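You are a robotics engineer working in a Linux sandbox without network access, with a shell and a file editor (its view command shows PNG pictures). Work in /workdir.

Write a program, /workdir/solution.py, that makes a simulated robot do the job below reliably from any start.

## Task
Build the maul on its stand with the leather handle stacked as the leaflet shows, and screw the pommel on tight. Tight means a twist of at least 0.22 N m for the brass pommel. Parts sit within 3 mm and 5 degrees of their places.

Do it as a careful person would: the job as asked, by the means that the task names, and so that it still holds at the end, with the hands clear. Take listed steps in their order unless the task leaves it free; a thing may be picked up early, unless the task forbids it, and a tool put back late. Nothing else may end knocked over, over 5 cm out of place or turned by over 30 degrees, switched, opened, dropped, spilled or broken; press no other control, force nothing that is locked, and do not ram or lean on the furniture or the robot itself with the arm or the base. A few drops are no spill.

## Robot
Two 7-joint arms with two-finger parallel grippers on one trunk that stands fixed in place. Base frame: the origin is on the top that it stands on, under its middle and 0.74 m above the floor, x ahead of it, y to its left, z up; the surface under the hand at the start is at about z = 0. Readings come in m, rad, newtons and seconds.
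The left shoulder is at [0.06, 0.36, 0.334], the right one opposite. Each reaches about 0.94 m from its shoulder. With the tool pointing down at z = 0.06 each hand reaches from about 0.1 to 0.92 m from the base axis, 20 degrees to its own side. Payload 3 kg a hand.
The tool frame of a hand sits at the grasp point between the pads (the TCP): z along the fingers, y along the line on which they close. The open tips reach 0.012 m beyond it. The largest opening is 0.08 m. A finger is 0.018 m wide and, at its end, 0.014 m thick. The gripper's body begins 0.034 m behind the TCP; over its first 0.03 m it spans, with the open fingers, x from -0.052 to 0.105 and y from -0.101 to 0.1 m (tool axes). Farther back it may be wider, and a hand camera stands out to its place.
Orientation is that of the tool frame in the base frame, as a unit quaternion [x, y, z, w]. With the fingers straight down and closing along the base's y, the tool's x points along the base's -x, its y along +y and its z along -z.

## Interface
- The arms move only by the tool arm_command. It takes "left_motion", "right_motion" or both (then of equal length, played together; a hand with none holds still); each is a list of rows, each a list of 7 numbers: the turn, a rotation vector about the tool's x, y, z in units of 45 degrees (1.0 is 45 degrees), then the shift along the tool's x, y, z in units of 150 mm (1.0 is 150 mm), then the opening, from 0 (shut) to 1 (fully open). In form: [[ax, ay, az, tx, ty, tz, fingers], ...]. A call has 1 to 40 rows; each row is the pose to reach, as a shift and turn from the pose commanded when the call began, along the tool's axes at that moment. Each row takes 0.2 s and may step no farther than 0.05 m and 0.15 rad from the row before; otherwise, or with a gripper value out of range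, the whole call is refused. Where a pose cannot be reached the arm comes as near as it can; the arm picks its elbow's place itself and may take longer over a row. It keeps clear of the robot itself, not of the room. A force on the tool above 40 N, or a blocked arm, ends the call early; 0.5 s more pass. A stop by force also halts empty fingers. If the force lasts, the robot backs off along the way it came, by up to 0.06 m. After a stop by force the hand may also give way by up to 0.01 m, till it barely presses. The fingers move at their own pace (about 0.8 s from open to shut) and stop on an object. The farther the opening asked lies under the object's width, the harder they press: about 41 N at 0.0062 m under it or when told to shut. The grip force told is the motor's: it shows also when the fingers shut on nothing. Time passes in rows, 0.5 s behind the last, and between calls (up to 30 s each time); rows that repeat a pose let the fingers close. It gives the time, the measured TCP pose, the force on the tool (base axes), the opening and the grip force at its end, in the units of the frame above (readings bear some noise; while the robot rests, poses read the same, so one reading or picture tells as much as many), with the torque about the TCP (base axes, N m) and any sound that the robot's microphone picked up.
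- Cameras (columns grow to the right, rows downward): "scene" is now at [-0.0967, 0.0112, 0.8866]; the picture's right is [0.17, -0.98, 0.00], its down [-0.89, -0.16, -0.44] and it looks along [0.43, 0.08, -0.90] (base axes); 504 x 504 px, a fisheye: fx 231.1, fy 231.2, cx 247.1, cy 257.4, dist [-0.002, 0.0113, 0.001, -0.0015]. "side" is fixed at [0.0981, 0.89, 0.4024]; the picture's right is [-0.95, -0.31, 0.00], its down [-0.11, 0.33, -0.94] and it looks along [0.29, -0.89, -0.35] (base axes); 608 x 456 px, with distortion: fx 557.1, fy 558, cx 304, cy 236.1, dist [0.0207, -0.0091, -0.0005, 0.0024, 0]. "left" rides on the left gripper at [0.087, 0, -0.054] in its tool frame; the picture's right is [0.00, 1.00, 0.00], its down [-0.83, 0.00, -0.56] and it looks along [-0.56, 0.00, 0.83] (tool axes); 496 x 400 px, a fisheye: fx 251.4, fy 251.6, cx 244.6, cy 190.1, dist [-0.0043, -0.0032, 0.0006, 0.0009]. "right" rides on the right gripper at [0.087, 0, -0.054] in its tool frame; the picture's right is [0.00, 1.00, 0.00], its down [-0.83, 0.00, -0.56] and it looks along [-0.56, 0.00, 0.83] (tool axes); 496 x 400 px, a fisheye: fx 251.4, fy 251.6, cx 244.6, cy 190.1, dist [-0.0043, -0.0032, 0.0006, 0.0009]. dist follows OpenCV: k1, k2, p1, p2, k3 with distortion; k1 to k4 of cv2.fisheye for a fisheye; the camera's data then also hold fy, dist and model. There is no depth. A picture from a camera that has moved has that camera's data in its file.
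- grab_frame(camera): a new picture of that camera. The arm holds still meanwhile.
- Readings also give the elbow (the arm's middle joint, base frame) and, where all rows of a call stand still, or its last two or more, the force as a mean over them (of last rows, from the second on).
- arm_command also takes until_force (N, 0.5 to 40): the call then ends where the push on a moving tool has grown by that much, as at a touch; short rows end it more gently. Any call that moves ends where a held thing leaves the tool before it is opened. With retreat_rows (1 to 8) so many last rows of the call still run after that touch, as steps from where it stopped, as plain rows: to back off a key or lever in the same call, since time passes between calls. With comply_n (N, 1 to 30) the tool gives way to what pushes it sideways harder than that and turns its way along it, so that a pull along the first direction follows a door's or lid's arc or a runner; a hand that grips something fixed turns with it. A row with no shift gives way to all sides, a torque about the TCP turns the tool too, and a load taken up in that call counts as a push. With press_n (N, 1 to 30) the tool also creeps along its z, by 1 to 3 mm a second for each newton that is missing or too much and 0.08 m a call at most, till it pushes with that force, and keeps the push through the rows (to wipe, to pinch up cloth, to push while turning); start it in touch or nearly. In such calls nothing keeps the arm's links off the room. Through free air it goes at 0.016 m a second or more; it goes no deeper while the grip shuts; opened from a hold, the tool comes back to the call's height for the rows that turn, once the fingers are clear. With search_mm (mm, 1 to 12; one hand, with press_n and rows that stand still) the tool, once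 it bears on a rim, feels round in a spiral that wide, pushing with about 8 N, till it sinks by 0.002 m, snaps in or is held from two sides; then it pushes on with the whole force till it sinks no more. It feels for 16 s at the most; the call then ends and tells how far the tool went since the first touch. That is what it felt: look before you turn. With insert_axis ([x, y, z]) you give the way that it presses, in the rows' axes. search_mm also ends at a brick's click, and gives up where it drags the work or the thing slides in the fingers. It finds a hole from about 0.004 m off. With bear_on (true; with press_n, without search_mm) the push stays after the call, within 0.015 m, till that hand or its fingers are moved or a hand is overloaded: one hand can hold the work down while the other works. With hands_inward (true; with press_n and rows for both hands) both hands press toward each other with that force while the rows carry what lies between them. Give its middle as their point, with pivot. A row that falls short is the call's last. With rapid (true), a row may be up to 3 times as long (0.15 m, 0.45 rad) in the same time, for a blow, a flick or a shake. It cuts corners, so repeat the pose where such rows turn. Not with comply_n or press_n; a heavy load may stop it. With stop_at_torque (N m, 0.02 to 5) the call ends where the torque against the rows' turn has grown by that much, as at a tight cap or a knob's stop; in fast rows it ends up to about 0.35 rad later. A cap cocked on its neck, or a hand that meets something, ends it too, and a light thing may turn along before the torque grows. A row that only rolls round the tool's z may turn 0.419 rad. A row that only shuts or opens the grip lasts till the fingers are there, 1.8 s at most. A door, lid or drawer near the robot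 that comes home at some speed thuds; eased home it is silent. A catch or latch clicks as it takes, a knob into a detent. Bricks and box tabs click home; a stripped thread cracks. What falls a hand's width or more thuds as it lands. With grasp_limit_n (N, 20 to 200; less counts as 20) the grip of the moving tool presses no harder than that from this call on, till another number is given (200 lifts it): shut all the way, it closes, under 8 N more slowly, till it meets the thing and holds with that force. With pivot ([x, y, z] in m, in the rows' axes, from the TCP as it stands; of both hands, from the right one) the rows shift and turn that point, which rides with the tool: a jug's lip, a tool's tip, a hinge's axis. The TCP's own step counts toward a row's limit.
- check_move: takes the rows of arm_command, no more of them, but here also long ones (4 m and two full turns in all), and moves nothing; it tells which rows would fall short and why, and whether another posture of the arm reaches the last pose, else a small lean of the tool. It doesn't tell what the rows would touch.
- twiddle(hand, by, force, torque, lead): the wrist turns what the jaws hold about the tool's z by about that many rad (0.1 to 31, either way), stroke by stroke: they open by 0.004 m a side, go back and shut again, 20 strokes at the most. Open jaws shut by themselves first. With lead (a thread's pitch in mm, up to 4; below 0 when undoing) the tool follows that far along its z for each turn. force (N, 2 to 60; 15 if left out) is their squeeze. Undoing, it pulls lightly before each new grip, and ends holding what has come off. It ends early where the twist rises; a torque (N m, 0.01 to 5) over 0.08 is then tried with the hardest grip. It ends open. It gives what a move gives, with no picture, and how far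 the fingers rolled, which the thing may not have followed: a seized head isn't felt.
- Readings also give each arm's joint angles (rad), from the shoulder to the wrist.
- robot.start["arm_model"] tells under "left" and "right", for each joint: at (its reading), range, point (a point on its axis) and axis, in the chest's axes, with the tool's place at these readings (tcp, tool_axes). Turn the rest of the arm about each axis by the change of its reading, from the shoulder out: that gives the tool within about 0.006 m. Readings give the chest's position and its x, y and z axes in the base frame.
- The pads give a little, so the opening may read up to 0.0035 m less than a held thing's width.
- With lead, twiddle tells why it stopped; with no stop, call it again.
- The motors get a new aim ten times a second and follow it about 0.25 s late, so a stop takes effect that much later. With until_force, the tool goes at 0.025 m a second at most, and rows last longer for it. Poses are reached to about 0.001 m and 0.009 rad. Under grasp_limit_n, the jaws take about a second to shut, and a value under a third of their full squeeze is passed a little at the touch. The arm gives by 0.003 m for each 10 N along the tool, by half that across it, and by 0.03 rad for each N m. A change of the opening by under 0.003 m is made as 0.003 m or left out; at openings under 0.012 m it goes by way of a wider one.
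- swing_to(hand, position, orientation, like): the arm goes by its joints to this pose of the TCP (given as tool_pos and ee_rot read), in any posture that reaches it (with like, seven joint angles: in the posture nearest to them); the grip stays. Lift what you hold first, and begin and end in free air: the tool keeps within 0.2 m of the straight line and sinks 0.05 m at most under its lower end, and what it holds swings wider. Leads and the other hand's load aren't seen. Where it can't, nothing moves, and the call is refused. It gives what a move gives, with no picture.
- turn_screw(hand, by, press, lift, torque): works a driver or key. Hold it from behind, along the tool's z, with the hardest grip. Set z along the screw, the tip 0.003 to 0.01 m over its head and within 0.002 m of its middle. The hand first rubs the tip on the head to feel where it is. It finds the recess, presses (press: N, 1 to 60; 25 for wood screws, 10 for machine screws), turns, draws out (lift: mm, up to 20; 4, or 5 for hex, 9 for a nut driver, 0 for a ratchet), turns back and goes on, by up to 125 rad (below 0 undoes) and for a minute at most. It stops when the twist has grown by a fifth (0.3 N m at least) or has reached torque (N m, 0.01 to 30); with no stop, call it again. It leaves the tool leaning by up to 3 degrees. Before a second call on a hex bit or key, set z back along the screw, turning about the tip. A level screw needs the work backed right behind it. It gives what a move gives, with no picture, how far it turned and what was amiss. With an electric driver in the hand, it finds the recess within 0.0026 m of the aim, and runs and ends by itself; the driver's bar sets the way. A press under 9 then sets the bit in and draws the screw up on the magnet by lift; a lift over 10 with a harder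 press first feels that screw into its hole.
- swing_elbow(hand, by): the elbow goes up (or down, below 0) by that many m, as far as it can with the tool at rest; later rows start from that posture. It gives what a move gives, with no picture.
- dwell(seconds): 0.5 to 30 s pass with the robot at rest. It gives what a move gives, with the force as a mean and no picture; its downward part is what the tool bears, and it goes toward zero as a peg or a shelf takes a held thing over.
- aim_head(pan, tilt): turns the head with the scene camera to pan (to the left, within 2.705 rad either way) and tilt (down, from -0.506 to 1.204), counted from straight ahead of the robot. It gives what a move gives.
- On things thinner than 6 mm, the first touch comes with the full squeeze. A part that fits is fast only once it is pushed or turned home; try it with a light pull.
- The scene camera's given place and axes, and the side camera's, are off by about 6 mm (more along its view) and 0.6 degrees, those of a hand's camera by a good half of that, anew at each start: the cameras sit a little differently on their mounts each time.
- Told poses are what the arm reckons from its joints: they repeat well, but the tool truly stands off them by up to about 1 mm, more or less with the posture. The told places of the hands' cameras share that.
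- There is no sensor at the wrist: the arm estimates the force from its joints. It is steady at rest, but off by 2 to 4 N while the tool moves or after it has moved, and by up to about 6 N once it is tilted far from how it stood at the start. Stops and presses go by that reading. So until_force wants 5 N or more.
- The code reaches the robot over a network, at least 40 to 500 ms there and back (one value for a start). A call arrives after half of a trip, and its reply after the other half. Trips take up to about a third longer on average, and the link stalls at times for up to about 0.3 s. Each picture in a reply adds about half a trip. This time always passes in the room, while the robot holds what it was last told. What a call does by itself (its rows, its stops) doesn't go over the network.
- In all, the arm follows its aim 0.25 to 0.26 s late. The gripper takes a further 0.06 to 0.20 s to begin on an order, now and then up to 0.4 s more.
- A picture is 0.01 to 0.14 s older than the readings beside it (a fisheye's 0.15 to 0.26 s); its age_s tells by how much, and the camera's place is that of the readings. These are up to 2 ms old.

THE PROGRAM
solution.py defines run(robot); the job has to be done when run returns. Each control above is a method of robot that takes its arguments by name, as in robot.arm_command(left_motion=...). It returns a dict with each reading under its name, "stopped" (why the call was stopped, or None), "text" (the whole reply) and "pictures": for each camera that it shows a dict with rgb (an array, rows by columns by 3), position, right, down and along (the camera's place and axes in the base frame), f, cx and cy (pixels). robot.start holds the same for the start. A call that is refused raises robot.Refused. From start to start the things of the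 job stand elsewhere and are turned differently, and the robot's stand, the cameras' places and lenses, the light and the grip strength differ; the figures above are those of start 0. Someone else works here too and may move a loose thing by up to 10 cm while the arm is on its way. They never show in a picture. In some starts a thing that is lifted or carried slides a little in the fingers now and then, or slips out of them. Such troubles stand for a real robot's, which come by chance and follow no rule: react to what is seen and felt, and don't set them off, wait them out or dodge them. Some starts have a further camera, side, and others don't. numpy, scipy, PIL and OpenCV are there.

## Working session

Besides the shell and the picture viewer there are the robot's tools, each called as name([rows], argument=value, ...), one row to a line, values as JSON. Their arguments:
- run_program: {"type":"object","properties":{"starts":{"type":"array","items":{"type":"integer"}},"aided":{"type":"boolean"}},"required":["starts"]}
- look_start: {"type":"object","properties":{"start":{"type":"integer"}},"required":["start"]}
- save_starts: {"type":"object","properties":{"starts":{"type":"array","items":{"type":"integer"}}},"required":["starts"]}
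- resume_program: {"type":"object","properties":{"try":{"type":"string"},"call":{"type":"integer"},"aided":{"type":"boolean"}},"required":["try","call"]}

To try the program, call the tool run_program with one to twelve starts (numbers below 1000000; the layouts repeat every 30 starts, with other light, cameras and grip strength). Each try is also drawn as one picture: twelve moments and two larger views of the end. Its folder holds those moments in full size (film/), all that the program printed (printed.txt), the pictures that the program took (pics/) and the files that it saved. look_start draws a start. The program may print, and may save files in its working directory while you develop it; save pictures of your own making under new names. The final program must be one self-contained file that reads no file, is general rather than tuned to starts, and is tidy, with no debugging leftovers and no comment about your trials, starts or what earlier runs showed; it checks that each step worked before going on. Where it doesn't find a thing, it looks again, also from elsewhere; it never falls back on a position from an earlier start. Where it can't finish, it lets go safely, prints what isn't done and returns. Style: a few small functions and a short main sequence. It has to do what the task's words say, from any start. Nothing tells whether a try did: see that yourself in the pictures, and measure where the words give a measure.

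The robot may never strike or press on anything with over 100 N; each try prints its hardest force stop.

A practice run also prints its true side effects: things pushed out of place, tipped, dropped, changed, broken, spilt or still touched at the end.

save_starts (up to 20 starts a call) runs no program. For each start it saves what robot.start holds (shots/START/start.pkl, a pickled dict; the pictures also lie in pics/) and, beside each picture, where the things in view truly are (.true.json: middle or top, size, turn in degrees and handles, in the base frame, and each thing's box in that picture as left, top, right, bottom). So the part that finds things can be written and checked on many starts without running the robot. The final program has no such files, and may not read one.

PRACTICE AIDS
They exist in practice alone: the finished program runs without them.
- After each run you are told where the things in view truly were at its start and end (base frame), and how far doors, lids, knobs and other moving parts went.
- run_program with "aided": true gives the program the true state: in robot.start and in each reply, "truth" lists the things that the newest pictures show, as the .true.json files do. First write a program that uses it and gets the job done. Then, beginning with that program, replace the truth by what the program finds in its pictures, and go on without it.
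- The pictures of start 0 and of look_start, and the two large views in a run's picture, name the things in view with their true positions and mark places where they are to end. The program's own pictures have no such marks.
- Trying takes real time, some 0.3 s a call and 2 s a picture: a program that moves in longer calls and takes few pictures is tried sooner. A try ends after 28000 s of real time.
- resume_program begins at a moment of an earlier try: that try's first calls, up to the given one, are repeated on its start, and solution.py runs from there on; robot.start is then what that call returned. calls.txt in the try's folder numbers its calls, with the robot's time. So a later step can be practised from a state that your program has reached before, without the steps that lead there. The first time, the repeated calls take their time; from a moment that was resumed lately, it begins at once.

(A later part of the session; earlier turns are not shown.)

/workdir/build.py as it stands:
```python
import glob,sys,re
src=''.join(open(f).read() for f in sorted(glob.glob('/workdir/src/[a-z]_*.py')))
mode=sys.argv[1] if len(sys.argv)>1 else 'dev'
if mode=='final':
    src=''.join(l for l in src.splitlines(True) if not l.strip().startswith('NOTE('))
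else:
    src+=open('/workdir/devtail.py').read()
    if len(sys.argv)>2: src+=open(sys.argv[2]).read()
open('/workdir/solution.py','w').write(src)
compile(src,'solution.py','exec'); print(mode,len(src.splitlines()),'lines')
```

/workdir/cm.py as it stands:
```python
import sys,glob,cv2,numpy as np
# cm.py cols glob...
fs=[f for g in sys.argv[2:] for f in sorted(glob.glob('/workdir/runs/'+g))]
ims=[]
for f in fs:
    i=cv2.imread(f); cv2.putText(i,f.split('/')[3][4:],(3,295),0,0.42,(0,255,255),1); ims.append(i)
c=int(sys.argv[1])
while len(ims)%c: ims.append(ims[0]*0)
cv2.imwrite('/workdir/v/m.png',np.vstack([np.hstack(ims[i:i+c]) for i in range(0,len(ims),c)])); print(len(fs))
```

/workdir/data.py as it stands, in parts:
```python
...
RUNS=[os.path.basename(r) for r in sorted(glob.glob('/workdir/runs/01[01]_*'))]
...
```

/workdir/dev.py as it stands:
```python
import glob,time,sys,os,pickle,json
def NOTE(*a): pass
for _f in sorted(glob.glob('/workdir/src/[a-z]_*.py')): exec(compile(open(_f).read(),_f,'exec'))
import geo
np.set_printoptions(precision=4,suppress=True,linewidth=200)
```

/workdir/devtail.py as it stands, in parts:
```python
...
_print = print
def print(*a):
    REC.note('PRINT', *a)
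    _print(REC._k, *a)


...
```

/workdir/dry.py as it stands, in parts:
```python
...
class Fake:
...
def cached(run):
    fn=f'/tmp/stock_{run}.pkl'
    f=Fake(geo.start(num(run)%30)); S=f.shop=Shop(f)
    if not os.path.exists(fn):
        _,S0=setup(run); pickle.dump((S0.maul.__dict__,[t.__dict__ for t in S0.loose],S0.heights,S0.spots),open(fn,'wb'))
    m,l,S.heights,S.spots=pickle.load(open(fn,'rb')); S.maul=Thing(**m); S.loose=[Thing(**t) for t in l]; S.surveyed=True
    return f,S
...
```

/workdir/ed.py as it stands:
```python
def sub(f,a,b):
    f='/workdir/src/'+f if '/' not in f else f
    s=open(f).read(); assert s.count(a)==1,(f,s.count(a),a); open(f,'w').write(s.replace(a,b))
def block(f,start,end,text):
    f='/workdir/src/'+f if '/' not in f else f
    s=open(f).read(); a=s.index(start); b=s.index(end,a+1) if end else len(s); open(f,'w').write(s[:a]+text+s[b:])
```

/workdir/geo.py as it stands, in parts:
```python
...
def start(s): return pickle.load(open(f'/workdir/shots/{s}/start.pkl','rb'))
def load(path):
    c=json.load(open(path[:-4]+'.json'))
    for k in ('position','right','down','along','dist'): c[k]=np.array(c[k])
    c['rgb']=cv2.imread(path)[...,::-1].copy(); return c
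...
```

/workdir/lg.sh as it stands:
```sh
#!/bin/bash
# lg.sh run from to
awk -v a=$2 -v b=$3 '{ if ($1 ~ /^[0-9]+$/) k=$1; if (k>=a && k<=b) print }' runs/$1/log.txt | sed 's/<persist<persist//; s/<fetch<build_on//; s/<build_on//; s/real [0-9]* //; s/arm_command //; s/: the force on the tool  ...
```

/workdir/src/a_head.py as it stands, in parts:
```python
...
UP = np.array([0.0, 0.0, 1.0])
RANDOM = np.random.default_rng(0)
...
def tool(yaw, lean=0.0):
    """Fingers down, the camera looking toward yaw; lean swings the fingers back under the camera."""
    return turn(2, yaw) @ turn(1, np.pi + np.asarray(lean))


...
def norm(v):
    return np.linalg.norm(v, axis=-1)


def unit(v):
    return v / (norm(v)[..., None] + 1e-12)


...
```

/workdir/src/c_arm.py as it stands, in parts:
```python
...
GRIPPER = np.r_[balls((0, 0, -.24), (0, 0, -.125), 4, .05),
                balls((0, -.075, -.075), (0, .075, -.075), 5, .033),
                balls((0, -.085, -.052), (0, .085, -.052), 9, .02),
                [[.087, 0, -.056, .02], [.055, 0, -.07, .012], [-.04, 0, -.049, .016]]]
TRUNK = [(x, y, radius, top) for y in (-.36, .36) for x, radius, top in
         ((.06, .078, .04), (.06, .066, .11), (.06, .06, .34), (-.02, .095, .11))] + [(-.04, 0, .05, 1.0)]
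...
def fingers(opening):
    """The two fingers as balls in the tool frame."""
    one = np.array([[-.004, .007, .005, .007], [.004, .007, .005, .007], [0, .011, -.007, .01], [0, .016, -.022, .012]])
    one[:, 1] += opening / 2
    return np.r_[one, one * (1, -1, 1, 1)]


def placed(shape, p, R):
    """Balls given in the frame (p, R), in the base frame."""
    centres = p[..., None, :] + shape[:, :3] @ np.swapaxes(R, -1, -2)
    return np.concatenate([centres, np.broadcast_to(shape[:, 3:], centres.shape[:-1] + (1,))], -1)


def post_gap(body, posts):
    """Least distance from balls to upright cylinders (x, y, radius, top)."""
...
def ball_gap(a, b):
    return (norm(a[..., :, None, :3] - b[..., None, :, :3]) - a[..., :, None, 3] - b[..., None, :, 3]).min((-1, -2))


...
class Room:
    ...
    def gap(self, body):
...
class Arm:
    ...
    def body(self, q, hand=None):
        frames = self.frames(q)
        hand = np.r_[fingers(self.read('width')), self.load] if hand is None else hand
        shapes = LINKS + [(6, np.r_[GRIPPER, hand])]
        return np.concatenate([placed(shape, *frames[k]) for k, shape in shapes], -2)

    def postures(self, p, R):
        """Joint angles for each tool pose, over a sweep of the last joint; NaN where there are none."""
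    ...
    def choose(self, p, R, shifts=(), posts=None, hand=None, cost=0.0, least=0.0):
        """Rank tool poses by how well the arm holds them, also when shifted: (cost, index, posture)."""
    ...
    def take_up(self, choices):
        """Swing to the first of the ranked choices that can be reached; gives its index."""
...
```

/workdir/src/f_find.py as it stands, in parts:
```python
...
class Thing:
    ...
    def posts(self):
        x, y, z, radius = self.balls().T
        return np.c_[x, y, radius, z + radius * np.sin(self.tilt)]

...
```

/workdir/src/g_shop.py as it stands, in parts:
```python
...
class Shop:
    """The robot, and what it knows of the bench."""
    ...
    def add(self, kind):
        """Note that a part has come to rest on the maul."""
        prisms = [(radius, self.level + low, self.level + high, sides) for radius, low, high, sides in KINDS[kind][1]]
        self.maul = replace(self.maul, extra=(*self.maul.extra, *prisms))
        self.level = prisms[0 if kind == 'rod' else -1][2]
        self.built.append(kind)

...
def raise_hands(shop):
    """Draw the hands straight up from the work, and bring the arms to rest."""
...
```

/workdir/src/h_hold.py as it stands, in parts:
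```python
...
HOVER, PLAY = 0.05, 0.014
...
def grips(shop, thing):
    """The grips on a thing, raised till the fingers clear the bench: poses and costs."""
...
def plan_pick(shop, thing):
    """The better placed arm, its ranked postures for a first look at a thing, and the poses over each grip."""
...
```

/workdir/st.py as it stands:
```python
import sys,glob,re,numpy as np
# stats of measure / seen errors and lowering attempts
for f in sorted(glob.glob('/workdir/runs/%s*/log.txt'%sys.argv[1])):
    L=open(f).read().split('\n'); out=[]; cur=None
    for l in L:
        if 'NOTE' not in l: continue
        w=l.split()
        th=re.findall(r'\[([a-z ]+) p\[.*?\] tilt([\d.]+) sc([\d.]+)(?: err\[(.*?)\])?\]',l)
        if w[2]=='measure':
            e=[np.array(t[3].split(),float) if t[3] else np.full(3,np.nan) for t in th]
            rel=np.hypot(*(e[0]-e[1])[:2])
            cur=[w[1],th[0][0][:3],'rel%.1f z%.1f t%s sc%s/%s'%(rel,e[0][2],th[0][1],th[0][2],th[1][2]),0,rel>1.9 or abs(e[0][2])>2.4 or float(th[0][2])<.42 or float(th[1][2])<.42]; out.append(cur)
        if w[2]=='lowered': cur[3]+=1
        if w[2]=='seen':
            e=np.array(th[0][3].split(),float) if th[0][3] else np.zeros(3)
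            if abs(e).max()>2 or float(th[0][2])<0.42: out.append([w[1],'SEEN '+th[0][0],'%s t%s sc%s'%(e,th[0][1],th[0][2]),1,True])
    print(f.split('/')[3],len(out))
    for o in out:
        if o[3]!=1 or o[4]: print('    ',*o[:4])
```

```bash
cd /workdir; cat /tmp/d1.txt; cat dry2.py; cat > t.py <<'EOF'
from dry import *
def terms(arm,q,posts,hand):
    b=arm.body(q,hand); S=arm.shop
    return np.array([S.room.gap(b[...,3:,:])-.012,(b[...,2]-b[...,3]).min(-1),post_gap(b[...,6:,:],TRUNK)-0.042,ball_gap(b[...,:6,:],b[...,11:,:])-.015,ball_gap(b[...,3:,:],arm.other.body(arm.other.rest))-.02,post_gap(b[...,6:,:],posts)-.004])
if __name__=='__main__':
  for run in RUNS:
    f,S=cached(run); raise_hands(S)
    for th in S.loose:
        if th.kind=='rod': continue
        arm,ch,hover,R=plan_pick(S,th)
        if ch and ch[0][0]<3: continue
        print(run[9:],th.kind,th.p.round(3),'tilt %.0f toward %.0f'%(np.degrees(th.tilt),np.degrees(np.arctan2(th.axis[1],th.axis[0]))),'left %.2f right %.2f'%(S.room.left,S.room.right),'cost %.1f'%ch[0][0] if ch else None, 'grips',len(R))
        p,R,c=grips(S,th)
        for arm in S.arms:
            Q=arm.postures(p,R); i,j=np.nonzero(~np.isnan(Q).any(-1))
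            if not len(i): continue
            T=terms(arm,Q[i,j],S.posts(th),fingers(th.width+PLAY)); m=T.min(0); seen=set()
            for k in np.argsort(-m):
                if i[k] in seen: continue
                seen.add(i[k]); L=th.R.T@R[i[k]]
                print('     ',arm.side,'lean %.0f'%np.degrees(np.arccos(-L[2,2])),'z',R[i[k]][:,2].round(2),(T[:,k]*1e3).round().astype(int))
                if len(seen)>1: break
EOF
python t.py
```

```text
from dry import *
def terms(arm,q,posts,hand=None):
    body=arm.body(q,hand)
    return (1e3*np.stack([arm.shop.room.gap(body[...,3:,:])-0.012,(body[...,2]-body[...,3]).min(-1),post_gap(body[...,6:,:],TRUNK)-0.01,ball_gap(body[...,:6,:],body[...,11:,:])-0.015,ball_gap(body[...,3:,:],arm.other.body(arm.other.rest))-0.02,post_gap(body[...,6:,:],posts)-0.004],-1)).round()
dev.Arm.look=lambda s:None; dev.recognise=lambda *a:None; dev.measure=lambda *a:None; dev.lies_on_top=lambda *a:True
sw=dev.Arm.swing
def swing(a,g):
    try: sw(a,g)
    except Blocked: print('  blocked',a.side,a.p.round(2),a.q.round(1),terms(a,a.q,a.shop.posts()),'->',g.round(1),terms(a,g,a.shop.posts())); raise
dev.Arm.swing=swing
def explain(S,th):
    p,R,c=grips(S,th); arm=S.left; print(th.kind,th.p.round(3),th.axis.round(2),len(p))
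    for i in np.argsort(c)[:60]:
        q=arm.postures(p[i],R[i]); q=q[~np.isnan(q).any(-1)]
        if len(q):
            tr=terms(arm,q,S.posts(th),fingers(th.width+PLAY)); k=tr.min(-1).argmax()
            if tr[k].min()>-30: print('    c%.1f'%c[i],'s%.3f'%((p[i]-th.p)@th.axis),'z',R[i][:,2].round(1),'x',R[i][:,0].round(1),len(q),tr[k])
if __name__=='__main__':
  f,S=cached('010_start16'); raise_hands(S); explain(S,[t for t in S.loose if t.kind=='rod'][0])
  for run in ('011_start17','011_start8'):
    f,S=cached(run); raise_hands(S); f.w=0.01; print(run)
    for _ in range(2):
        th=[t for t in S.loose if t.kind=='rod'][0]; print('rod',th.p.round(3),th.axis.round(2)); a=pick(S,th); print('held',a.held.p.round(3),a.held.axis.round(2),a.p.round(2))
        try: set_down(S,a)
        except Trouble: break
  f,S=cached('011_start5'); raise_hands(S); S.add('rod'); S.loose=[t for t in S.loose if t.kind not in('rod','head')]; f.w=0.033
  th=min(S.loose,key=lambda t:norm(t.p[:2]-(0.216,0.524))); a=pick(S,th); print(a.held.axis)
  try: put_on(S,a)
  except Trouble: pass
0 tan disc [ 0.165 -0.252 -0.   ] tilt 0 toward 176 left 0.63 right -0.57 cost 4.0 grips 144
      left lean 42 z [-0.65 -0.17 -0.74] [193   4   1 203 109   3]
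      left lean 42 z [-0.17 -0.65 -0.74] [223   4   0 184 113   6]
      right lean 42 z [-0.65 -0.17 -0.74] [153   4   1 109 333   3]
      right lean 42 z [-0.17 -0.65 -0.74] [155   4   0  73 301   6]
0 black disc [0.272 0.414 0.011] tilt 0 toward 119 left 0.63 right -0.57 cost 3.5 grips 144
      left lean 0 z [ 0. -0. -1.] [ 36  11  18  45 535  11]
      left lean 0 z [ 0. -0. -1.] [ 25  11  18  38 553  11]
      right lean 15 z [ 0.13  0.22 -0.97] [141  12  10 223  52  12]
      right lean 30 z [ 0.25  0.43 -0.87] [161  13   0 220  41   6]
16 natural disc [ 0.3   -0.389  0.005] tilt 23 toward -85 left 0.66 right -0.54 cost 4.3 grips 65
      left lean 30 z [-0.04 -0.12 -0.99] [ 29  12  30 255 117  25]
      left lean 42 z [ 0.14 -0.3  -0.94] [ 45   9  20 254  84  17]
      right lean 30 z [-0.04 -0.12 -0.99] [ 29  12  30 133 457  25]
      right lean 15 z [-0.04  0.14 -0.99] [ 15   9  32  85 502  22]
16 tan disc [0.208 0.496 0.006] tilt 21 toward -176 left 0.66 right -0.54 cost 3.3 grips 92
      left lean 30 z [-0.13 -0.12 -0.98] [ 43   8   9  49 544  33]
      left lean 55 z [-0.52 -0.22 -0.82] [ 62   7  39  43 444  26]
      right lean 55 z [-0.36  0.57 -0.74] [120   5 -33 231  26   4]
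      right lean 42 z [-0.19  0.48 -0.86] [115   5 -60 225   6  15]
16 tan disc [ 0.117 -0.224 -0.001] tilt 0 toward -179 left 0.66 right -0.54 None grips 144
      left lean 42 z [-0.58 -0.33 -0.74] [226   4  -1 179  96  12]
      left lean 55 z [-0.71 -0.41 -0.57] [189  -4  -1 196 126   3]
      right lean 42 z [-0.58 -0.33 -0.74] [120   4  -1 106 275  12]
      right lean 55 z [-0.71 -0.41 -0.57] [103  -4  -1  88 330   3]
10 tan disc [ 0.153 -0.257 -0.001] tilt 0 toward -125 left 0.66 right -0.54 None grips 144
      left lean 55 z [-0.71 -0.41 -0.57] [196  -4  -1 206 128   8]
      left lean 55 z [-0.58 -0.58 -0.57] [182  -4   7 230 128   8]
      right lean 55 z [-0.71 -0.41 -0.57] [126  -4  -1 142 302   8]
      right lean 55 z [-0.58 -0.58 -0.57] [129  -4   7 136 278   8]
10 black disc [0.209 0.48  0.001] tilt 20 toward -176 left 0.66 right -0.54 cost 4.5 grips 45
      left lean 42 z [-0.34 -0.18 -0.92] [ 41   7   9  47 546  30]
      left lean 42 z [-0.27 -0.34 -0.9 ] [ 49   5   5  61 545  31]
      right lean 42 z [ 0.79  0.37 -0.49] [ 170   -4 -118  232   59   31]
      right lean 55 z [ 0.85  0.44 -0.28] [ 170  -20 -124  224   58   30]
14 tan disc [ 0.119 -0.244 -0.   ] tilt 0 toward -160 left 0.67 right -0.55 None grips 144
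      left lean 55 z [-0.41 -0.71 -0.57] [175  -4  -2 195 121   4]
      left lean 55 z [-0.58 -0.58 -0.57] [203  -4 -10 182 121   2]
      right lean 55 z [-0.41 -0.71 -0.57] [ -2  -4  -2  46 300   4]
      right lean 55 z [-0.21 -0.79 -0.57] [100  -4  -7  47 270  17]
14 pommel [ 0.22  -0.39   0.005] tilt 19 toward -88 left 0.67 right -0.55 cost 3.7 grips 144
      left lean 42 z [-0.58 -0.1  -0.81] [ 55   5  12 242 133  33]
      left lean 55 z [-0.7  -0.23 -0.67] [ 64   5  12 244 158  26]
      right lean 42 z [-0.65  0.05 -0.76] [ 33   5  18  93 509  34]
      right lean 42 z [-0.68  0.21 -0.7 ] [ 20   5  25 105 449  41]
14 turquoise spacer [0.257 0.432 0.017] tilt 0 toward -132 left 0.67 right -0.55 None grips 144
      left lean 15 z [-0.22  0.13 -0.97] [ 48  12  33  33 567  19]
      left lean 15 z [-0.18 -0.18 -0.97] [ 58  12  21  45 556  13]
      right lean 30 z [-0.43  0.25 -0.87] [164  13  26 231  44   1]
      right lean 30 z [-0.13  0.48 -0.87] [171  13  -7 229  66   2]
17 tan disc [ 0.205 -0.314  0.008] tilt 18 toward 63 left 0.68 right -0.54 cost 3.8 grips 34
      left lean 30 z [-0.37 -0.64 -0.67] [148  13   7 197  96   7]
      left lean nan z [-0.14 -0.27 -0.95] [162  12   4 223  61  16]
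      right lean 30 z [-0.37 -0.64 -0.67] [ 78  13   7  37 387   7]
      right lean nan z [-0.14 -0.27 -0.95] [114  12   4 100 358  16]
17 turquoise spacer [0.211 0.424 0.018] tilt 0 toward 142 left 0.68 right -0.54 cost 3.7 grips 144
      left lean 30 z [-0.48  0.13 -0.87] [ 29  13   2  42 559   6]
      left lean 30 z [-0.25 -0.43 -0.87] [ 53  13   2  40 549   4]
      right lean 30 z [-0.43  0.25 -0.87] [154  13   1 226  56   2]
      right lean 42 z [-0.58  0.33 -0.75] [134  13   6 250  36   0]
19 natural disc [0.208 0.323 0.008] tilt 27 toward -174 left 0.47 right -0.73 None grips 78
      left lean 68 z [-0.64  0.28 -0.72] [ 16   5  -5 105 428   5]
      left lean 68 z [-0.55  0.5  -0.67] [ 84   5  -6  99 352   8]
      right lean 68 z [-0.64  0.28 -0.72] [ 63   5  -5 220 110   6]
      right lean 68 z [-0.55  0.5  -0.67] [ 84   5  -6 228  87   8]
21 natural disc [0.208 0.501 0.009] tilt 21 toward 177 left 0.66 right -0.54 cost 3.7 grips 144
      left lean 30 z [-0.15 -0.02 -0.99] [ 71  10  27  55 532  32]
      left lean 15 z [ 0.11 -0.02 -0.99] [ 74   9  10  12 537  35]
      right lean 68 z [-0.3   0.79 -0.53] [145   5 -41 247  14  -7]
      right lean 42 z [ 0.11  0.63 -0.77] [151   5 -46 221  35  14]
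21 tan disc [0.335 0.473 0.011] tilt 0 toward 131 left 0.66 right -0.54 cost 4.5 grips 144
      left lean 30 z [ 0.13  0.48 -0.87] [ 96  13  15  55 206  13]
      left lean 30 z [ 0.43 -0.25 -0.86] [ 59  13  45  78 543  23]
      right lean 42 z [ 0.17  0.64 -0.74] [ 89  13  -1 239  51  -5]
      right lean 42 z [ 0.    0.67 -0.74] [ 87  13  36 231  92 -12]
21 black disc [0.245 0.354 0.009] tilt 13 toward -21 left 0.66 right -0.54 cost 4.3 grips 63
      left lean 15 z [-0.03 -0.1  -0.99] [ 99  12   9  38 528  15]
      left lean 0 z [-0.22  0.08 -0.97] [160  12   2  45 433  13]
      right lean 15 z [-0.03 -0.1  -0.99] [161  12   4 224  20  15]
      right lean 0 z [-0.22  0.08 -0.97] [158  12   2 229  43  13]
21 black disc [ 0.213 -0.346  0.003] tilt 27 toward -175 left 0.66 right -0.54 None grips 43
      left lean 68 z [-0.66  0.03 -0.75] [ 74   4 -10 249 144  28]
      left lean 68 z [-0.63 -0.21 -0.75] [ 93   4 -11 232 127  31]
      right lean 68 z [-0.66  0.03 -0.75] [ 74   4 -10  76 306  28]
      right lean 68 z [-0.63 -0.21 -0.75] [ 93   4 -11  73 258  31]
23 tan disc [0.257 0.399 0.01 ] tilt 0 toward 107 left 0.57 right -0.62 None grips 144
      left lean 0 z [ 0. -0. -1.] [ 74  11  25  39 396   6]
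      left lean 0 z [ 0. -0. -1.] [ 91  11   3  45 404   0]
      right lean 15 z [-0.18  0.18 -0.97] [106  12  -6 244   2  -8]
      right lean 15 z [ 0.23  0.13 -0.97] [101  12  -9 222  30   7]
23 tan disc [ 0.212 -0.232  0.006] tilt 21 toward 179 left 0.57 right -0.62 cost 3.2 grips 87
      left lean 30 z [-0.14 -0.12 -0.98] [203   8   9 217  70  23]
      left lean 42 z [-0.34 -0.15 -0.93] [118   6  21 253 119  12]
      right lean 30 z [-0.14 -0.12 -0.98] [183   8   9  87 310  23]
      right lean 42 z [-0.34 -0.15 -0.93] [191   6  21  49 276  12]
23 tan disc [ 0.247 -0.481  0.009] tilt 33 toward -90 left 0.57 right -0.62 cost 6.5 grips 63
      left lean 68 z [ 0.   -0.57 -0.82] [ 58   6   0 244  86  18]
      left lean 68 z [ 0.24 -0.55 -0.8 ] [ 55   6 -23 246  43  32]
      right lean 55 z [ 0.   -0.37 -0.93] [ 34  12  12  21 249  31]
      right lean 42 z [ 0.   -0.15 -0.99] [ 17  12  23  29 345  36]
24 natural disc [0.26  0.221 0.007] tilt 0 toward 33 left 0.63 right -0.57 cost 3.0 grips 144
      left lean 30 z [-0.    0.5  -0.87] [144  13  65  98 314  17]
      left lean 30 z [ 0.13  0.48 -0.87] [ 60  13  45  81 306  40]
      right lean 30 z [-0.    0.5  -0.87] [144  13  59 256  57  17]
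      right lean 30 z [ 0.13  0.48 -0.87] [111  13  45 178 131  40]
24 tan disc [ 0.191 -0.236 -0.001] tilt 0 toward -159 left 0.63 right -0.57 cost 3.2 grips 60
      left lean 30 z [-0.48 -0.13 -0.87] [146   4  13 242 139   5]
      left lean 30 z [-0.43 -0.25 -0.87] [207   4   7 210 136   3]
      right lean 30 z [-0.48 -0.13 -0.87] [ 63   4  13   6 409   5]
      right lean 30 z [-0.43 -0.25 -0.87] [156   4   7  79 301   3]
24 black disc [ 0.206 -0.381  0.003] tilt 19 toward -175 left 0.63 right -0.57 cost 4.5 grips 70
      left lean 68 z [-0.72 -0.22 -0.66] [ 89   4  -1 252 146  18]
      left lean 68 z [-0.63 -0.44 -0.64] [109   4  -7 223 116  20]
      right lean 68 z [-0.75  0.02 -0.66] [ 55   4   1 102 505  26]
      right lean 68 z [-0.72  0.26 -0.64] [ 34   4   1 117 517  31]
25 tan disc [ 0.097 -0.228  0.   ] tilt 0 toward 155 left 0.69 right -0.53 None grips 144
      left lean 55 z [-0.41 -0.71 -0.57] [184  -4  -2 183 122  24]
      left lean 55 z [-0.58 -0.58 -0.57] [212  -4  -8 177 122  24]
      right lean 55 z [-0.41 -0.71 -0.57] [ 23  -4  -1  50 279  24]
      right lean 55 z [-0.21 -0.79 -0.57] [115  -4   5  92 251  31]
26 black disc [ 0.145 -0.242 -0.   ] tilt 0 toward -143 left 0.66 right -0.52 None grips 144
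      left lean 42 z [-0.65 -0.17 -0.74] [171   4  -4 204 112  13]
      left lean 55 z [-0.41 -0.71 -0.57] [177  -4  13 185 129   2]
      right lean 42 z [ 0.   -0.67 -0.74] [ 93   4  -3  22 272  12]
      right lean 42 z [-0.65 -0.17 -0.74] [ 98   4  -4 105 318  13]
5 tan disc [0.216 0.524 0.008] tilt 25 toward 174 left 0.66 right -0.54 cost 5.2 grips 87
      left lean 30 z [ 0.59 -0.47 -0.66] [ 43   5   9  46 529  16]
      left lean 42 z [ 0.61 -0.61 -0.51] [ 34   5  20  69 539  16]
5 black disc [0.218 0.47  0.008] tilt 32 toward -176 left 0.66 right -0.54 None grips 62
      left lean 68 z [-0.56  0.28 -0.78] [111   5  21  65 436  -3]
      left lean 55 z [-0.37  0.25 -0.89] [110   5  12  67 505  -3]
      right lean 42 z [-0.1   0.38 -0.92] [126   5 -46 228  16   1]
      right lean 30 z [ 0.09  0.3  -0.95] [122   4 -89 233 -21   1]
6 natural disc [0.216 0.518 0.009] tilt 24 toward 162 left 0.67 right -0.54 cost 3.4 grips 111
      left lean 30 z [-0.11 -0.   -0.99] [ 13   7  24  82 511  47]
      left lean 15 z [ 0.14 -0.07 -0.99] [ 56   7  12  44 539  58]
6 black disc [ 0.182 -0.252  0.   ] tilt 0 toward -141 left 0.67 right -0.54 cost 3.3 grips 108
      left lean 42 z [-0.33 -0.58 -0.74] [217   4   9 205 136  11]
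      left lean 42 z [-0.67  0.   -0.74] [ 94   4  12 259 133   3]
      right lean 42 z [-0.33 -0.58 -0.74] [122   4   9 100 304  11]
      right lean 42 z [-0.67  0.   -0.74] [138   4  12  85 283   3]
8 black disc [ 0.13  -0.252 -0.   ] tilt 0 toward 148 left 0.67 right -0.54 None grips 144
      left lean 55 z [-0.41 -0.71 -0.57] [137  -4  -2 186 123  13]
      left lean 55 z [-0.58 -0.58 -0.57] [179  -4  -7 179 108   8]
      right lean 55 z [-0.41 -0.71 -0.57] [ 17  -4  -2  46 310  13]
      right lean 55 z [-0.58 -0.58 -0.57] [ -5  -4  -7  47 352   8]
8 black disc [0.209 0.422 0.007] tilt 20 toward -174 left 0.67 right -0.54 None grips 117
      left lean 68 z [-0.28 -0.8  -0.53] [  8   4   6 127 548   6]
      left lean 68 z [-0.46 -0.66 -0.59] [ 42   5  13  51 407   2]
      right lean 55 z [-0.48  0.41 -0.77] [148   5  -7 228  67  -5]
      right lean 55 z [-0.55  0.21 -0.81] [145   4  -8 228  62  -6]
8 turquoise spacer [0.259 0.409 0.018] tilt 0 toward -136 left 0.67 right -0.54 cost 3.2 grips 144
      left lean nan z [ 0.  0. -1.] [ 71  12  37  32 534  19]
      left lean 15 z [-0.25 -0.07 -0.97] [ 44  12   8  43 546  14]
      right lean 30 z [-0.25  0.43 -0.87] [132  13   7 249  24   7]
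      right lean 42 z [-0.33  0.58 -0.74] [117  13   9 245  61   6]/workdir/t.py:21: RuntimeWarning: invalid value encountered in arccos
  print('     ',arm.side,'lean %.0f'%np.degrees(np.arccos(-L[2,2])),'z',R[i[k]][:,2].round(2),(T[:,k]*1e3).round().astype(int))
```

```bash
cd /workdir
cat > probe.py <<'EOF'


def _run(robot):
    global RANDOM
    rng = np.random.default_rng(os.getpid()); shop = Shop(robot)
    shop.posts = lambda but=None: np.array([(0.35, 0.0, 1.0, 0.085)])
    raise_hands(shop); out = []; t0 = time.time()
    for n in range(60):
        if time.time() - t0 > 200: break
        arm = shop.arms[rng.integers(2)] if n % 6 == 0 else arm
        own = (n // 3) % 3 > 0
        base = arm.shoulder * (1, 1 if own else -1, 0)
        az = rng.uniform(-0.6, 1.6, 60) * -np.sign(base[1]); rho = rng.uniform(0.17, 0.28, 60)
        p = base + np.c_[rho * np.cos(az), rho * np.sin(az), np.full(60, 0.11)]
        R = tool(az + np.pi + rng.normal(0, 0.8, 60), rng.uniform(0, 1.1, 60))
        ch = arm.choose(p, R, cost=rng.random(60) * 5)
        try: arm.take_up(ch)
        except Trouble: continue
        for k in range(5):
            goal = base + unit((arm.p - base) * (1, 1, 0) + rng.normal(0, 0.05, 3) * (1, 1, 0)) * rng.uniform(0.09, 0.15) + rng.uniform(-0.01, 0.05) * UP
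            d = arm.R.T @ (goal - arm.p)
            rows = [[0, 0, 0, *(d * i / 40 / 0.15).tolist(), 0.6] for i in range(1, 41)]
            r = robot.check_move(**{arm.side + '_motion': rows})
            out.append(dict(side=arm.side, own=own, p=arm.p, R=arm.R, q=arm.q, oq=arm.other.q, goal=goal, text=r['text'], keys={k: v for k, v in r.items() if k not in ('pictures', 'text')}))
        pickle.dump(out, open('probe.pkl', 'wb'))
    _print(len(out))
EOF
python build.py dev probe.py
```

```text
dev 1304 lines
```

run_program(starts=[3,33,63,93], aided=true)

```text
start 3: the program ran to its end; ended at 297 s after 294 calls; force stops 0; side effects: none; picture: runs/020_start3/film.png
truly, at the start (base frame, m): maul stand middle [0.297, -0.068, 0.013], turned 85.0 degrees; maul rod middle [0.581, 0.258, 0.014], turned 177.0 degrees; maul head middle [0.373, 0.165, 0.044], turned -2.0 degrees; brass bolster middle [0.353, 0.414, 0.015], turned 64.0 degrees; black leather disc middle [0.149, -0.199, 0.006], turned -14.0 degrees; turquoise leather spacer middle [0.26, 0.31, 0.02], turned -90.0 degrees; tan leather disc middle [0.439, -0.328, 0.015], turned -175.0 degrees; natural leather disc middle [0.254, 0.414, 0.015], turned -7.0 degrees; red leather spacer middle [0.26, -0.23, 0.02], turned -90.0 degrees; tan leather disc middle [0.439, 0.327, 0.015], turned -69.0 degrees; red leather spacer middle [0.33, -0.44, 0.02], turned -90.0 degrees; natural leather disc middle [0.412, -0.251, 0.015], turned -141.0 degrees; tan leather disc middle [0.235, -0.37, 0.015], turned -61.0 degrees; turquoise leather spacer middle [0.33, -0.37, 0.02], turned -90.0 degrees; black leather disc middle [0.279, 0.359, 0.015], turned 3.0 degrees; steel washer middle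 [0.26, -0.3, 0.019], turned -90.0 degrees
truly, at the end (base frame, m): maul stand middle [0.297, -0.068, 0.013], turned 85.0 degrees; maul rod middle [0.581, 0.258, 0.014], turned 177.0 degrees; maul head middle [0.373, 0.165, 0.044], turned -2.0 degrees; brass bolster middle [0.353, 0.414, 0.015], turned 64.0 degrees; black leather disc middle [0.149, -0.199, 0.006], turned -14.0 degrees; turquoise leather spacer middle [0.26, 0.31, 0.02], turned -90.0 degrees; tan leather disc middle [0.439, -0.328, 0.015], turned -175.0 degrees; natural leather disc middle [0.254, 0.414, 0.015], turned -7.0 degrees; red leather spacer middle [0.26, -0.23, 0.02], turned -90.0 degrees; tan leather disc middle [0.439, 0.327, 0.015], turned -69.0 degrees; red leather spacer middle [0.33, -0.44, 0.02], turned -90.0 degrees; natural leather disc middle [0.412, -0.251, 0.015], turned -141.0 degrees; tan leather disc middle [0.235, -0.37, 0.015], turned -61.0 degrees; turquoise leather spacer middle [0.33, -0.37, 0.02], turned -90.0 degrees; black leather disc middle [0.279, 0.359, 0.015], turned 3.0 degrees; steel washer middle [0.26, -0.3, 0.019], turned -90.0 degrees
105 it found no way there; nothing moved
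141 it found no way there; nothing moved
206 it found no way there; nothing moved
206 it found no way there; nothing moved
269 it found no way there; nothing moved
195
calls 289 real 208 cpu 6

start 33: the program ran to its end; ended at 259 s after 302 calls; force stops 0; side effects: none; picture: runs/020_start33/film.png
truly, at the start (base frame, m): maul stand middle [0.297, -0.068, 0.013], turned 85.0 degrees; maul rod middle [0.581, 0.258, 0.014], turned 177.0 degrees; maul head middle [0.373, 0.165, 0.044], turned -2.0 degrees; brass bolster middle [0.353, 0.414, 0.015], turned 64.0 degrees; black leather disc middle [0.149, -0.199, 0.006], turned -14.0 degrees; turquoise leather spacer middle [0.26, 0.31, 0.02], turned -90.0 degrees; tan leather disc middle [0.439, -0.328, 0.015], turned -175.0 degrees; natural leather disc middle [0.254, 0.414, 0.015], turned -7.0 degrees; red leather spacer middle [0.26, -0.23, 0.02], turned -90.0 degrees; tan leather disc middle [0.439, 0.327, 0.015], turned -69.0 degrees; red leather spacer middle [0.33, -0.44, 0.02], turned -90.0 degrees; natural leather disc middle [0.412, -0.251, 0.015], turned -141.0 degrees; tan leather disc middle [0.235, -0.37, 0.015], turned -61.0 degrees; turquoise leather spacer middle [0.33, -0.37, 0.02], turned -90.0 degrees; black leather disc middle [0.279, 0.359, 0.015], turned 3.0 degrees; steel washer middle [0.26, -0.3, 0.019], turned -90.0 degrees
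truly, at the end (base frame, m): maul stand middle [0.297, -0.068, 0.013], turned 85.0 degrees; maul rod middle [0.581, 0.258, 0.014], turned 177.0 degrees; maul head middle [0.373, 0.165, 0.044], turned -2.0 degrees; brass bolster middle [0.353, 0.414, 0.015], turned 64.0 degrees; black leather disc middle [0.149, -0.199, 0.006], turned -14.0 degrees; turquoise leather spacer middle [0.26, 0.31, 0.02], turned -90.0 degrees; tan leather disc middle [0.439, -0.328, 0.015], turned -175.0 degrees; natural leather disc middle [0.254, 0.414, 0.015], turned -7.0 degrees; red leather spacer middle [0.26, -0.23, 0.02], turned -90.0 degrees; tan leather disc middle [0.439, 0.327, 0.015], turned -69.0 degrees; red leather spacer middle [0.33, -0.44, 0.02], turned -90.0 degrees; natural leather disc middle [0.412, -0.251, 0.015], turned -141.0 degrees; tan leather disc middle [0.235, -0.37, 0.015], turned -61.0 degrees; turquoise leather spacer middle [0.33, -0.37, 0.02], turned -90.0 degrees; black leather disc middle [0.279, 0.359, 0.015], turned 3.0 degrees; steel washer middle [0.26, -0.3, 0.019], turned -90.0 degrees
10 it found no way there; nothing moved
24 it found no way there; nothing moved
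68 the right arm stopped on its way
69 it found no way there; nothing moved
70 the right arm stopped on its way
201 it found no way there; nothing moved
202 it found no way there; nothing moved
204 it found no way there; nothing moved
205 it found no way there; nothing moved
213 it found no way there; nothing moved
214 it found no way there; nothing moved
243 it found no way there; nothing moved
243 it found no way there; nothing moved
262 the left arm stopped on its way
180
calls 291 real 206 cpu 10

start 63: the program ran to its end; ended at 305 s after 250 calls; force stops 0; side effects: none; picture: runs/020_start63/film.png
truly, at the start (base frame, m): maul stand middle [0.297, -0.068, 0.013], turned 85.0 degrees; maul rod middle [0.581, 0.258, 0.014], turned 177.0 degrees; maul head middle [0.373, 0.165, 0.044], turned -2.0 degrees; brass bolster middle [0.353, 0.414, 0.015], turned 64.0 degrees; black leather disc middle [0.149, -0.199, 0.006], turned -14.0 degrees; turquoise leather spacer middle [0.26, 0.31, 0.02], turned -90.0 degrees; tan leather disc middle [0.439, -0.328, 0.015], turned -175.0 degrees; natural leather disc middle [0.254, 0.414, 0.015], turned -7.0 degrees; red leather spacer middle [0.26, -0.23, 0.02], turned -90.0 degrees; tan leather disc middle [0.439, 0.327, 0.015], turned -69.0 degrees; red leather spacer middle [0.33, -0.44, 0.02], turned -90.0 degrees; natural leather disc middle [0.412, -0.251, 0.015], turned -141.0 degrees; tan leather disc middle [0.235, -0.37, 0.015], turned -61.0 degrees; turquoise leather spacer middle [0.33, -0.37, 0.02], turned -90.0 degrees; black leather disc middle [0.279, 0.359, 0.015], turned 3.0 degrees; steel washer middle [0.26, -0.3, 0.019], turned -90.0 degrees
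truly, at the end (base frame, m): maul stand middle [0.297, -0.068, 0.013], turned 85.0 degrees; maul rod middle [0.581, 0.258, 0.014], turned 177.0 degrees; maul head middle [0.373, 0.165, 0.044], turned -2.0 degrees; brass bolster middle [0.353, 0.414, 0.015], turned 64.0 degrees; black leather disc middle [0.149, -0.199, 0.006], turned -14.0 degrees; turquoise leather spacer middle [0.26, 0.31, 0.02], turned -90.0 degrees; tan leather disc middle [0.439, -0.328, 0.015], turned -175.0 degrees; natural leather disc middle [0.254, 0.414, 0.015], turned -7.0 degrees; red leather spacer middle [0.26, -0.23, 0.02], turned -90.0 degrees; tan leather disc middle [0.439, 0.327, 0.015], turned -69.0 degrees; red leather spacer middle [0.33, -0.44, 0.02], turned -90.0 degrees; natural leather disc middle [0.412, -0.251, 0.015], turned -141.0 degrees; tan leather disc middle [0.235, -0.37, 0.015], turned -61.0 degrees; turquoise leather spacer middle [0.33, -0.37, 0.02], turned -90.0 degrees; black leather disc middle [0.279, 0.359, 0.015], turned 3.0 degrees; steel washer middle [0.26, -0.3, 0.019], turned -90.0 degrees
105 it found no way there; nothing moved
173 it found no way there; nothing moved
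160
calls 248 real 204 cpu 6

start 93: the program ran to its end; ended at 265 s after 295 calls; force stops 0; side effects: none; picture: runs/020_start93/film.png
truly, at the start (base frame, m): maul stand middle [0.297, -0.068, 0.013], turned 85.0 degrees; maul rod middle [0.581, 0.258, 0.014], turned 177.0 degrees; maul head middle [0.373, 0.165, 0.044], turned -2.0 degrees; brass bolster middle [0.353, 0.414, 0.015], turned 64.0 degrees; black leather disc middle [0.149, -0.199, 0.006], turned -14.0 degrees; turquoise leather spacer middle [0.26, 0.31, 0.02], turned -90.0 degrees; tan leather disc middle [0.439, -0.328, 0.015], turned -175.0 degrees; natural leather disc middle [0.254, 0.414, 0.015], turned -7.0 degrees; red leather spacer middle [0.26, -0.23, 0.02], turned -90.0 degrees; tan leather disc middle [0.439, 0.327, 0.015], turned -69.0 degrees; red leather spacer middle [0.33, -0.44, 0.02], turned -90.0 degrees; natural leather disc middle [0.412, -0.251, 0.015], turned -141.0 degrees; tan leather disc middle [0.235, -0.37, 0.015], turned -61.0 degrees; turquoise leather spacer middle [0.33, -0.37, 0.02], turned -90.0 degrees; black leather disc middle [0.279, 0.359, 0.015], turned 3.0 degrees; steel washer middle [0.26, -0.3, 0.019], turned -90.0 degrees
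truly, at the end (base frame, m): maul stand middle [0.297, -0.068, 0.013], turned 85.0 degrees; maul rod middle [0.581, 0.258, 0.014], turned 177.0 degrees; maul head middle [0.373, 0.165, 0.044], turned -2.0 degrees; brass bolster middle [0.353, 0.414, 0.015], turned 64.0 degrees; black leather disc middle [0.149, -0.199, 0.006], turned -14.0 degrees; turquoise leather spacer middle [0.26, 0.31, 0.02], turned -90.0 degrees; tan leather disc middle [0.439, -0.328, 0.015], turned -175.0 degrees; natural leather disc middle [0.254, 0.414, 0.015], turned -7.0 degrees; red leather spacer middle [0.26, -0.23, 0.02], turned -90.0 degrees; tan leather disc middle [0.439, 0.327, 0.015], turned -69.0 degrees; red leather spacer middle [0.33, -0.44, 0.02], turned -90.0 degrees; natural leather disc middle [0.412, -0.251, 0.015], turned -141.0 degrees; tan leather disc middle [0.235, -0.37, 0.015], turned -61.0 degrees; turquoise leather spacer middle [0.33, -0.37, 0.02], turned -90.0 degrees; black leather disc middle [0.279, 0.359, 0.015], turned 3.0 degrees; steel washer middle [0.26, -0.3, 0.019], turned -90.0 degrees
3 it found no way there; nothing moved
143 it found no way there; nothing moved
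144 it found no way there; nothing moved
165 it found no way there; nothing moved
168 it found no way there; nothing moved
236 it found no way there; nothing moved
237 it found no way there; nothing moved
260 the left arm stopped on its way
185
calls 288 real 205 cpu 11
```

```bash
cd /workdir; python - <<'EOF'
import pickle,glob
D=[d for f in glob.glob('runs/020*/probe.pkl') for d in pickle.load(open(f,'rb'))]
print(len(D))
for d in D[:60:9]: print(d['own'],d['text'][:700],list(d['keys']),'\n')
EOF
grep -h OFF runs/020*/log.txt | sed 's/.*F \[[^]]*\]//' | cut -c1-200 | head -20
```

```text
720
False left hand would fall short: row 23, 24, 25, 26, 27, 28, 29, 30, 31, 32, 33, 34, 35, 36, 37, 38, 39, 40 (row 23: the arm would meet the robot's body; short by 0.004 m and 0.0 rad; no clear posture reaches the last pose from here) ['stopped', 'left hand would fall short', 'truth'] 

False left hand would fall short: row 12, 13, 14, 15, 16, 17, 18, 19, 20, 21, 22, 23, 24, 25, 26, 27, 28, 29, 30, 31, 32, 33, 34, 35, 36, 37, 38, 39, 40 (row 12: the arm would meet the robot's body; short by 0.006 m and 0.0 rad; no clear posture reaches the last pose from here) ['stopped', 'left hand would fall short', 'truth'] 

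True left hand would fall short: row 8, 9, 10, 11, 12, 13, 14, 15, 16, 17, 18, 19, 20, 21, 22, 23, 24, 25, 26, 27, 28, 29, 30, 31, 32, 33, 34, 35, 36, 37, 38, 39, 40 (row 8: the arm would meet the robot's body; short by 0.004 m and 0.0 rad; no clear posture reaches the last pose from here; it does with the tool turned by [0.14, 0.209, 0.017] rad about the base axes) ['stopped', 'left hand would fall short', 'truth'] 

True left hand would fall short: row 10, 11, 12, 13, 14, 15, 16, 17, 18, 19, 20, 21, 22, 23, 24, 25, 26, 27, 28, 29, 30, 31, 32, 33, 34, 35, 36, 37, 38, 39, 40 (row 10: the arm would meet the robot's body; short by 0.005 m and 0.0 rad; no clear posture reaches the last pose from here) ['stopped', 'left hand would fall short', 'truth'] 

True right hand would fall short: row 3, 4, 5, 6, 7, 8, 9, 10, 11, 12, 13, 14, 15, 16, 17, 18, 19, 20, 21, 22, 23, 24, 25, 26, 27, 28, 29, 30, 31, 32, 33, 34, 35, 36, 37, 38, 39, 40 (row 3: the arm would meet the robot's body; short by 0.004 m and 0.0 rad; no clear posture reaches the last pose from here) ['stopped', 'right hand would fall short', 'truth'] 

False right hand would fall short: row 11, 12, 13, 14, 15, 16, 17, 18, 19, 20, 21, 22, 23, 24, 25, 26, 27, 28, 29, 30, 31, 32, 33, 34, 35, 36, 37, 38, 39, 40 (row 11: the arm would meet the other arm; short by 0.005 m and 0.0 rad; no clear posture reaches the last pose from here) ['stopped', 'right hand would fall short', 'truth'] 

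False right hand would fall short: row 23, 24, 25, 26, 27, 28, 29, 30, 31, 32, 33, 34, 35, 36, 37, 38, 39, 40 (row 23: the arm would meet the robot's body; short by 0.004 m and 0.0 rad; no clear posture reaches the last pose from here) ['stopped', 'right hand would fall short', 'truth'] 

 q [0.038, 0.0, 0.674, 2.693, -1.667, 0.391, -1.269] ('OFF', [-0.17, -0.0, 0.89, 2.69, -1.67, 0.39, -1.27])  
 q [0.323, -0.354, -0.195, 2.866, 0.628, -0.173, -0.159] ('OFF', [0.24, -0.36, -0.2, 2.89, 0.3, -0.17, 0.11])  
 q [1.304, 0.012, -1.121, 2.663, -1.707, -0.216, -0.241] ('OFF', [1.83, 0.03, -1.64, 2.68, -1.63, -0.23, -0.31])  
 q [1.48, 0.197, -0.871, 2.403, 0.92, -0.161, -2.887] ('OFF', [1.48, 0.21, -0.85, 2.37, 1.08, -0.15, -3.03])  
 q [1.63, 0.581, -0.682, 2.805, 2.084, -0.405, -3.227] ('OFF', [1.4, 0.49, -0.47, 2.85, 1.88, -0.53, -3.04])  
 q [-0.712, -0.003, 1.056, 2.786, -0.658, 1.251, -0.045] ('OFF', [-0.92, -0.0, 1.27, 2.78, -0.66, 1.26, -0.05])  
 q [-0.684, -0.033, 1.007, 2.747, -1.061, 0.871, -0.569] ('OFF', [-0.84, -0.05, 1.16, 2.75, -1.05, 0.85, -0.58])  
 q [1.155, -0.019, -0.538, 2.557, 1.306, 0.042, -0.391] ('OFF', [1.33, -0.02, -0.72, 2.56, 1.29, 0.04, -0.38])  
 q [0.361, 0.002, -0.735, 2.829, -1.597, -0.138, -1.983] ('OFF', [0.6, 0.0, -0.97, 2.83, -1.6, -0.14, -1.98])  
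 q [0.506, -0.016, -0.485, 2.676, -0.616, 0.972, -0.63] ('OFF', [1.02, -0.02, -1.0, 2.67, -0.63, 0.98, -0.62])  
 q [1.047, 0.012, -0.717, 2.677, -0.757, 0.684, -0.833] ('OFF', [0.84, 0.01, -0.51, 2.68, -0.76, 0.69, -0.83])  
 q [0.22, -0.017, 0.611, 2.827, 0.628, 1.07, 0.255] ('OFF', [0.02, -0.02, 0.81, 2.83, 0.63, 1.07, 0.25])  
 q [0.229, -0.052, 0.223, 2.875, -0.56, 1.059, -0.25] ('OFF', [0.39, -0.05, 0.07, 2.87, -0.57, 1.07, -0.24])  
 q [-0.26, -0.108, 0.761, 2.969, 2.203, -0.164, 1.85] ('OFF', [-0.09, -0.1, 0.6, 2.99, 2.11, -0.17, 1.96])  
 q [-1.592, -0.3, 1.145, 2.911, -2.011, -0.182, -0.712] ('OFF', [-1.84, -0.46, 1.35, 2.87, -2.13, -0.33, -0.24])  stops so far: 1 | stopped (left hand): the arm was blocked (arm near the robot's body)
```

```bash
cd /workdir; cat > t2.py <<'EOF'
from dry import *
import re
S=Shop(Fake(geo.start(3)))
D=[d for f in glob.glob('runs/020*/probe.pkl') for d in pickle.load(open(f,'rb'))]
rows=[]; from collections import Counter; C=Counter()
for d in D:
    m=re.search(r'\(row (\d+): ([^;]*); short by ([\d.]+) m and ([\d.]+) rad',d['text'])
    if not m: C['ok']+=1; continue
    k=int(m.group(1)); why=m.group(2); C[d['own'],why]+=1
    u=unit(d['goal']-d['p']); p=d['p']+(d['goal']-d['p'])*k/40-u*float(m.group(3))
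    arm=getattr(S,d['side']); Q=arm.postures(p,d['R']); dd=norm(Q-d['q'])
    q=Q[np.nanargmin(dd)] if not np.isnan(dd).all() else None
    g=placed(np.r_[GRIPPER,fingers(0.048)],p,d['R']); gg=np.array([post_gap(b[None],TRUNK) for b in g])
    base=arm.shoulder*(1,1 if d['own'] else -1,0)
    rows.append(dict(d,k=k,why=why,pb=p,qb=q,gap=gg.min(),ball=gg.argmin(),c=g[gg.argmin()],base=base))
print(C)
pickle.dump(rows,open('/tmp/probe_rows.pkl','wb'))
for own in (False,True):
  for why in set(r['why'] for r in rows):
    for name,sel in (('wrist',range(4)),('hand',range(4,9)),('palm',range(9,18)),('cam',(18,19)),('other',range(20,40))):
        g=np.array([r['gap'] for r in rows if r['own']==own and r['why']==why and r['ball'] in sel and r['k']>1])*1e3
        if len(g): print(own,why,name,len(g),np.percentile(g,[0,10,25,50,75,90,100]).round())
import matplotlib; matplotlib.use('Agg'); import matplotlib.pyplot as plt
EOF
python t2.py
```

```text
Counter({(True, "the arm would meet the robot's body"): 395, (False, "the arm would meet the robot's body"): 154, (False, 'the arm would meet the other arm'): 111, (True, 'joint 4 at its end (1 is at the shoulder)'): 44, 'ok': 4, (True, 'joint 4, 5 at its end (1 is at the shoulder)'): 3, (True, "the arm can't take that pose from this posture"): 2, (True, 'joint 1, 3 at its end (1 is at the shoulder)'): 2, (True, 'joint 1 at its end (1 is at the shoulder)'): 2, (True, 'joint 1, 5 at its end (1 is at the shoulder)'): 1, (True, 'joint 3, 5 at its end (1 is at the shoulder)'): 1, (True, 'joint 3, 4 at its end (1 is at the shoulder)'): 1})
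False the arm would meet the robot's body wrist 32 [ 1. 13. 18. 28. 32. 37. 40.]
False the arm would meet the robot's body hand 98 [25. 32. 36. 38. 39. 39. 41.]
False the arm would meet the robot's body palm 18 [32. 32. 34. 36. 39. 41. 43.]
False the arm would meet the robot's body other 6 [37. 37. 37. 38. 39. 40. 41.]
False the arm would meet the other arm wrist 62 [ 2. 35. 51. 68. 72. 76. 81.]
False the arm would meet the other arm hand 41 [32. 37. 39. 46. 57. 64. 66.]
False the arm would meet the other arm palm 1 [37. 37. 37. 37. 37. 37. 37.]
False the arm would meet the other arm other 7 [42. 48. 54. 58. 59. 61. 62.]
True joint 1, 5 at its end (1 is at the shoulder) wrist 1 [43. 43. 43. 43. 43. 43. 43.]
True joint 1, 3 at its end (1 is at the shoulder) other 2 [47. 47. 48. 49. 50. 51. 52.]
True joint 4, 5 at its end (1 is at the shoulder) wrist 3 [ 6.  7.  8. 11. 11. 11. 12.]
True joint 3, 4 at its end (1 is at the shoulder) wrist 1 [37. 37. 37. 37. 37. 37. 37.]
True the arm would meet the robot's body wrist 148 [ 8. 27. 47. 67. 82. 83. 85.]
True the arm would meet the robot's body hand 113 [20. 34. 39. 42. 70. 76. 81.]
True the arm would meet the robot's body palm 97 [32. 34. 37. 41. 45. 56. 78.]
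True the arm would meet the robot's body cam 6 [31. 32. 35. 42. 49. 54. 58.]
True the arm would meet the robot's body other 30 [22. 27. 36. 39. 40. 45. 51.]
True joint 1 at its end (1 is at the shoulder) other 2 [38. 39. 40. 42. 43. 44. 45.]
True joint 3, 5 at its end (1 is at the shoulder) wrist 1 [39. 39. 39. 39. 39. 39. 39.]
True the arm can't take that pose from this posture wrist 2 [68. 71. 75. 82. 88. 92. 95.]
True joint 4 at its end (1 is at the shoulder) wrist 9 [10. 31. 71. 77. 79. 88. 88.]
True joint 4 at its end (1 is at the shoulder) hand 12 [39. 59. 64. 71. 82. 83. 83.]
True joint 4 at its end (1 is at the shoulder) palm 22 [34. 38. 40. 48. 56. 64. 67.]
True joint 4 at its end (1 is at the shoulder) other 1 [42. 42. 42. 42. 42. 42. 42.]Traceback (most recent call last):
  File "/workdir/t2.py", line 23, in <module>
    import matplotlib; matplotlib.use('Agg'); import matplotlib.pyplot as plt
    ^^^^^^^^^^^^^^^^^
ModuleNotFoundError: No module named 'matplotlib'
```

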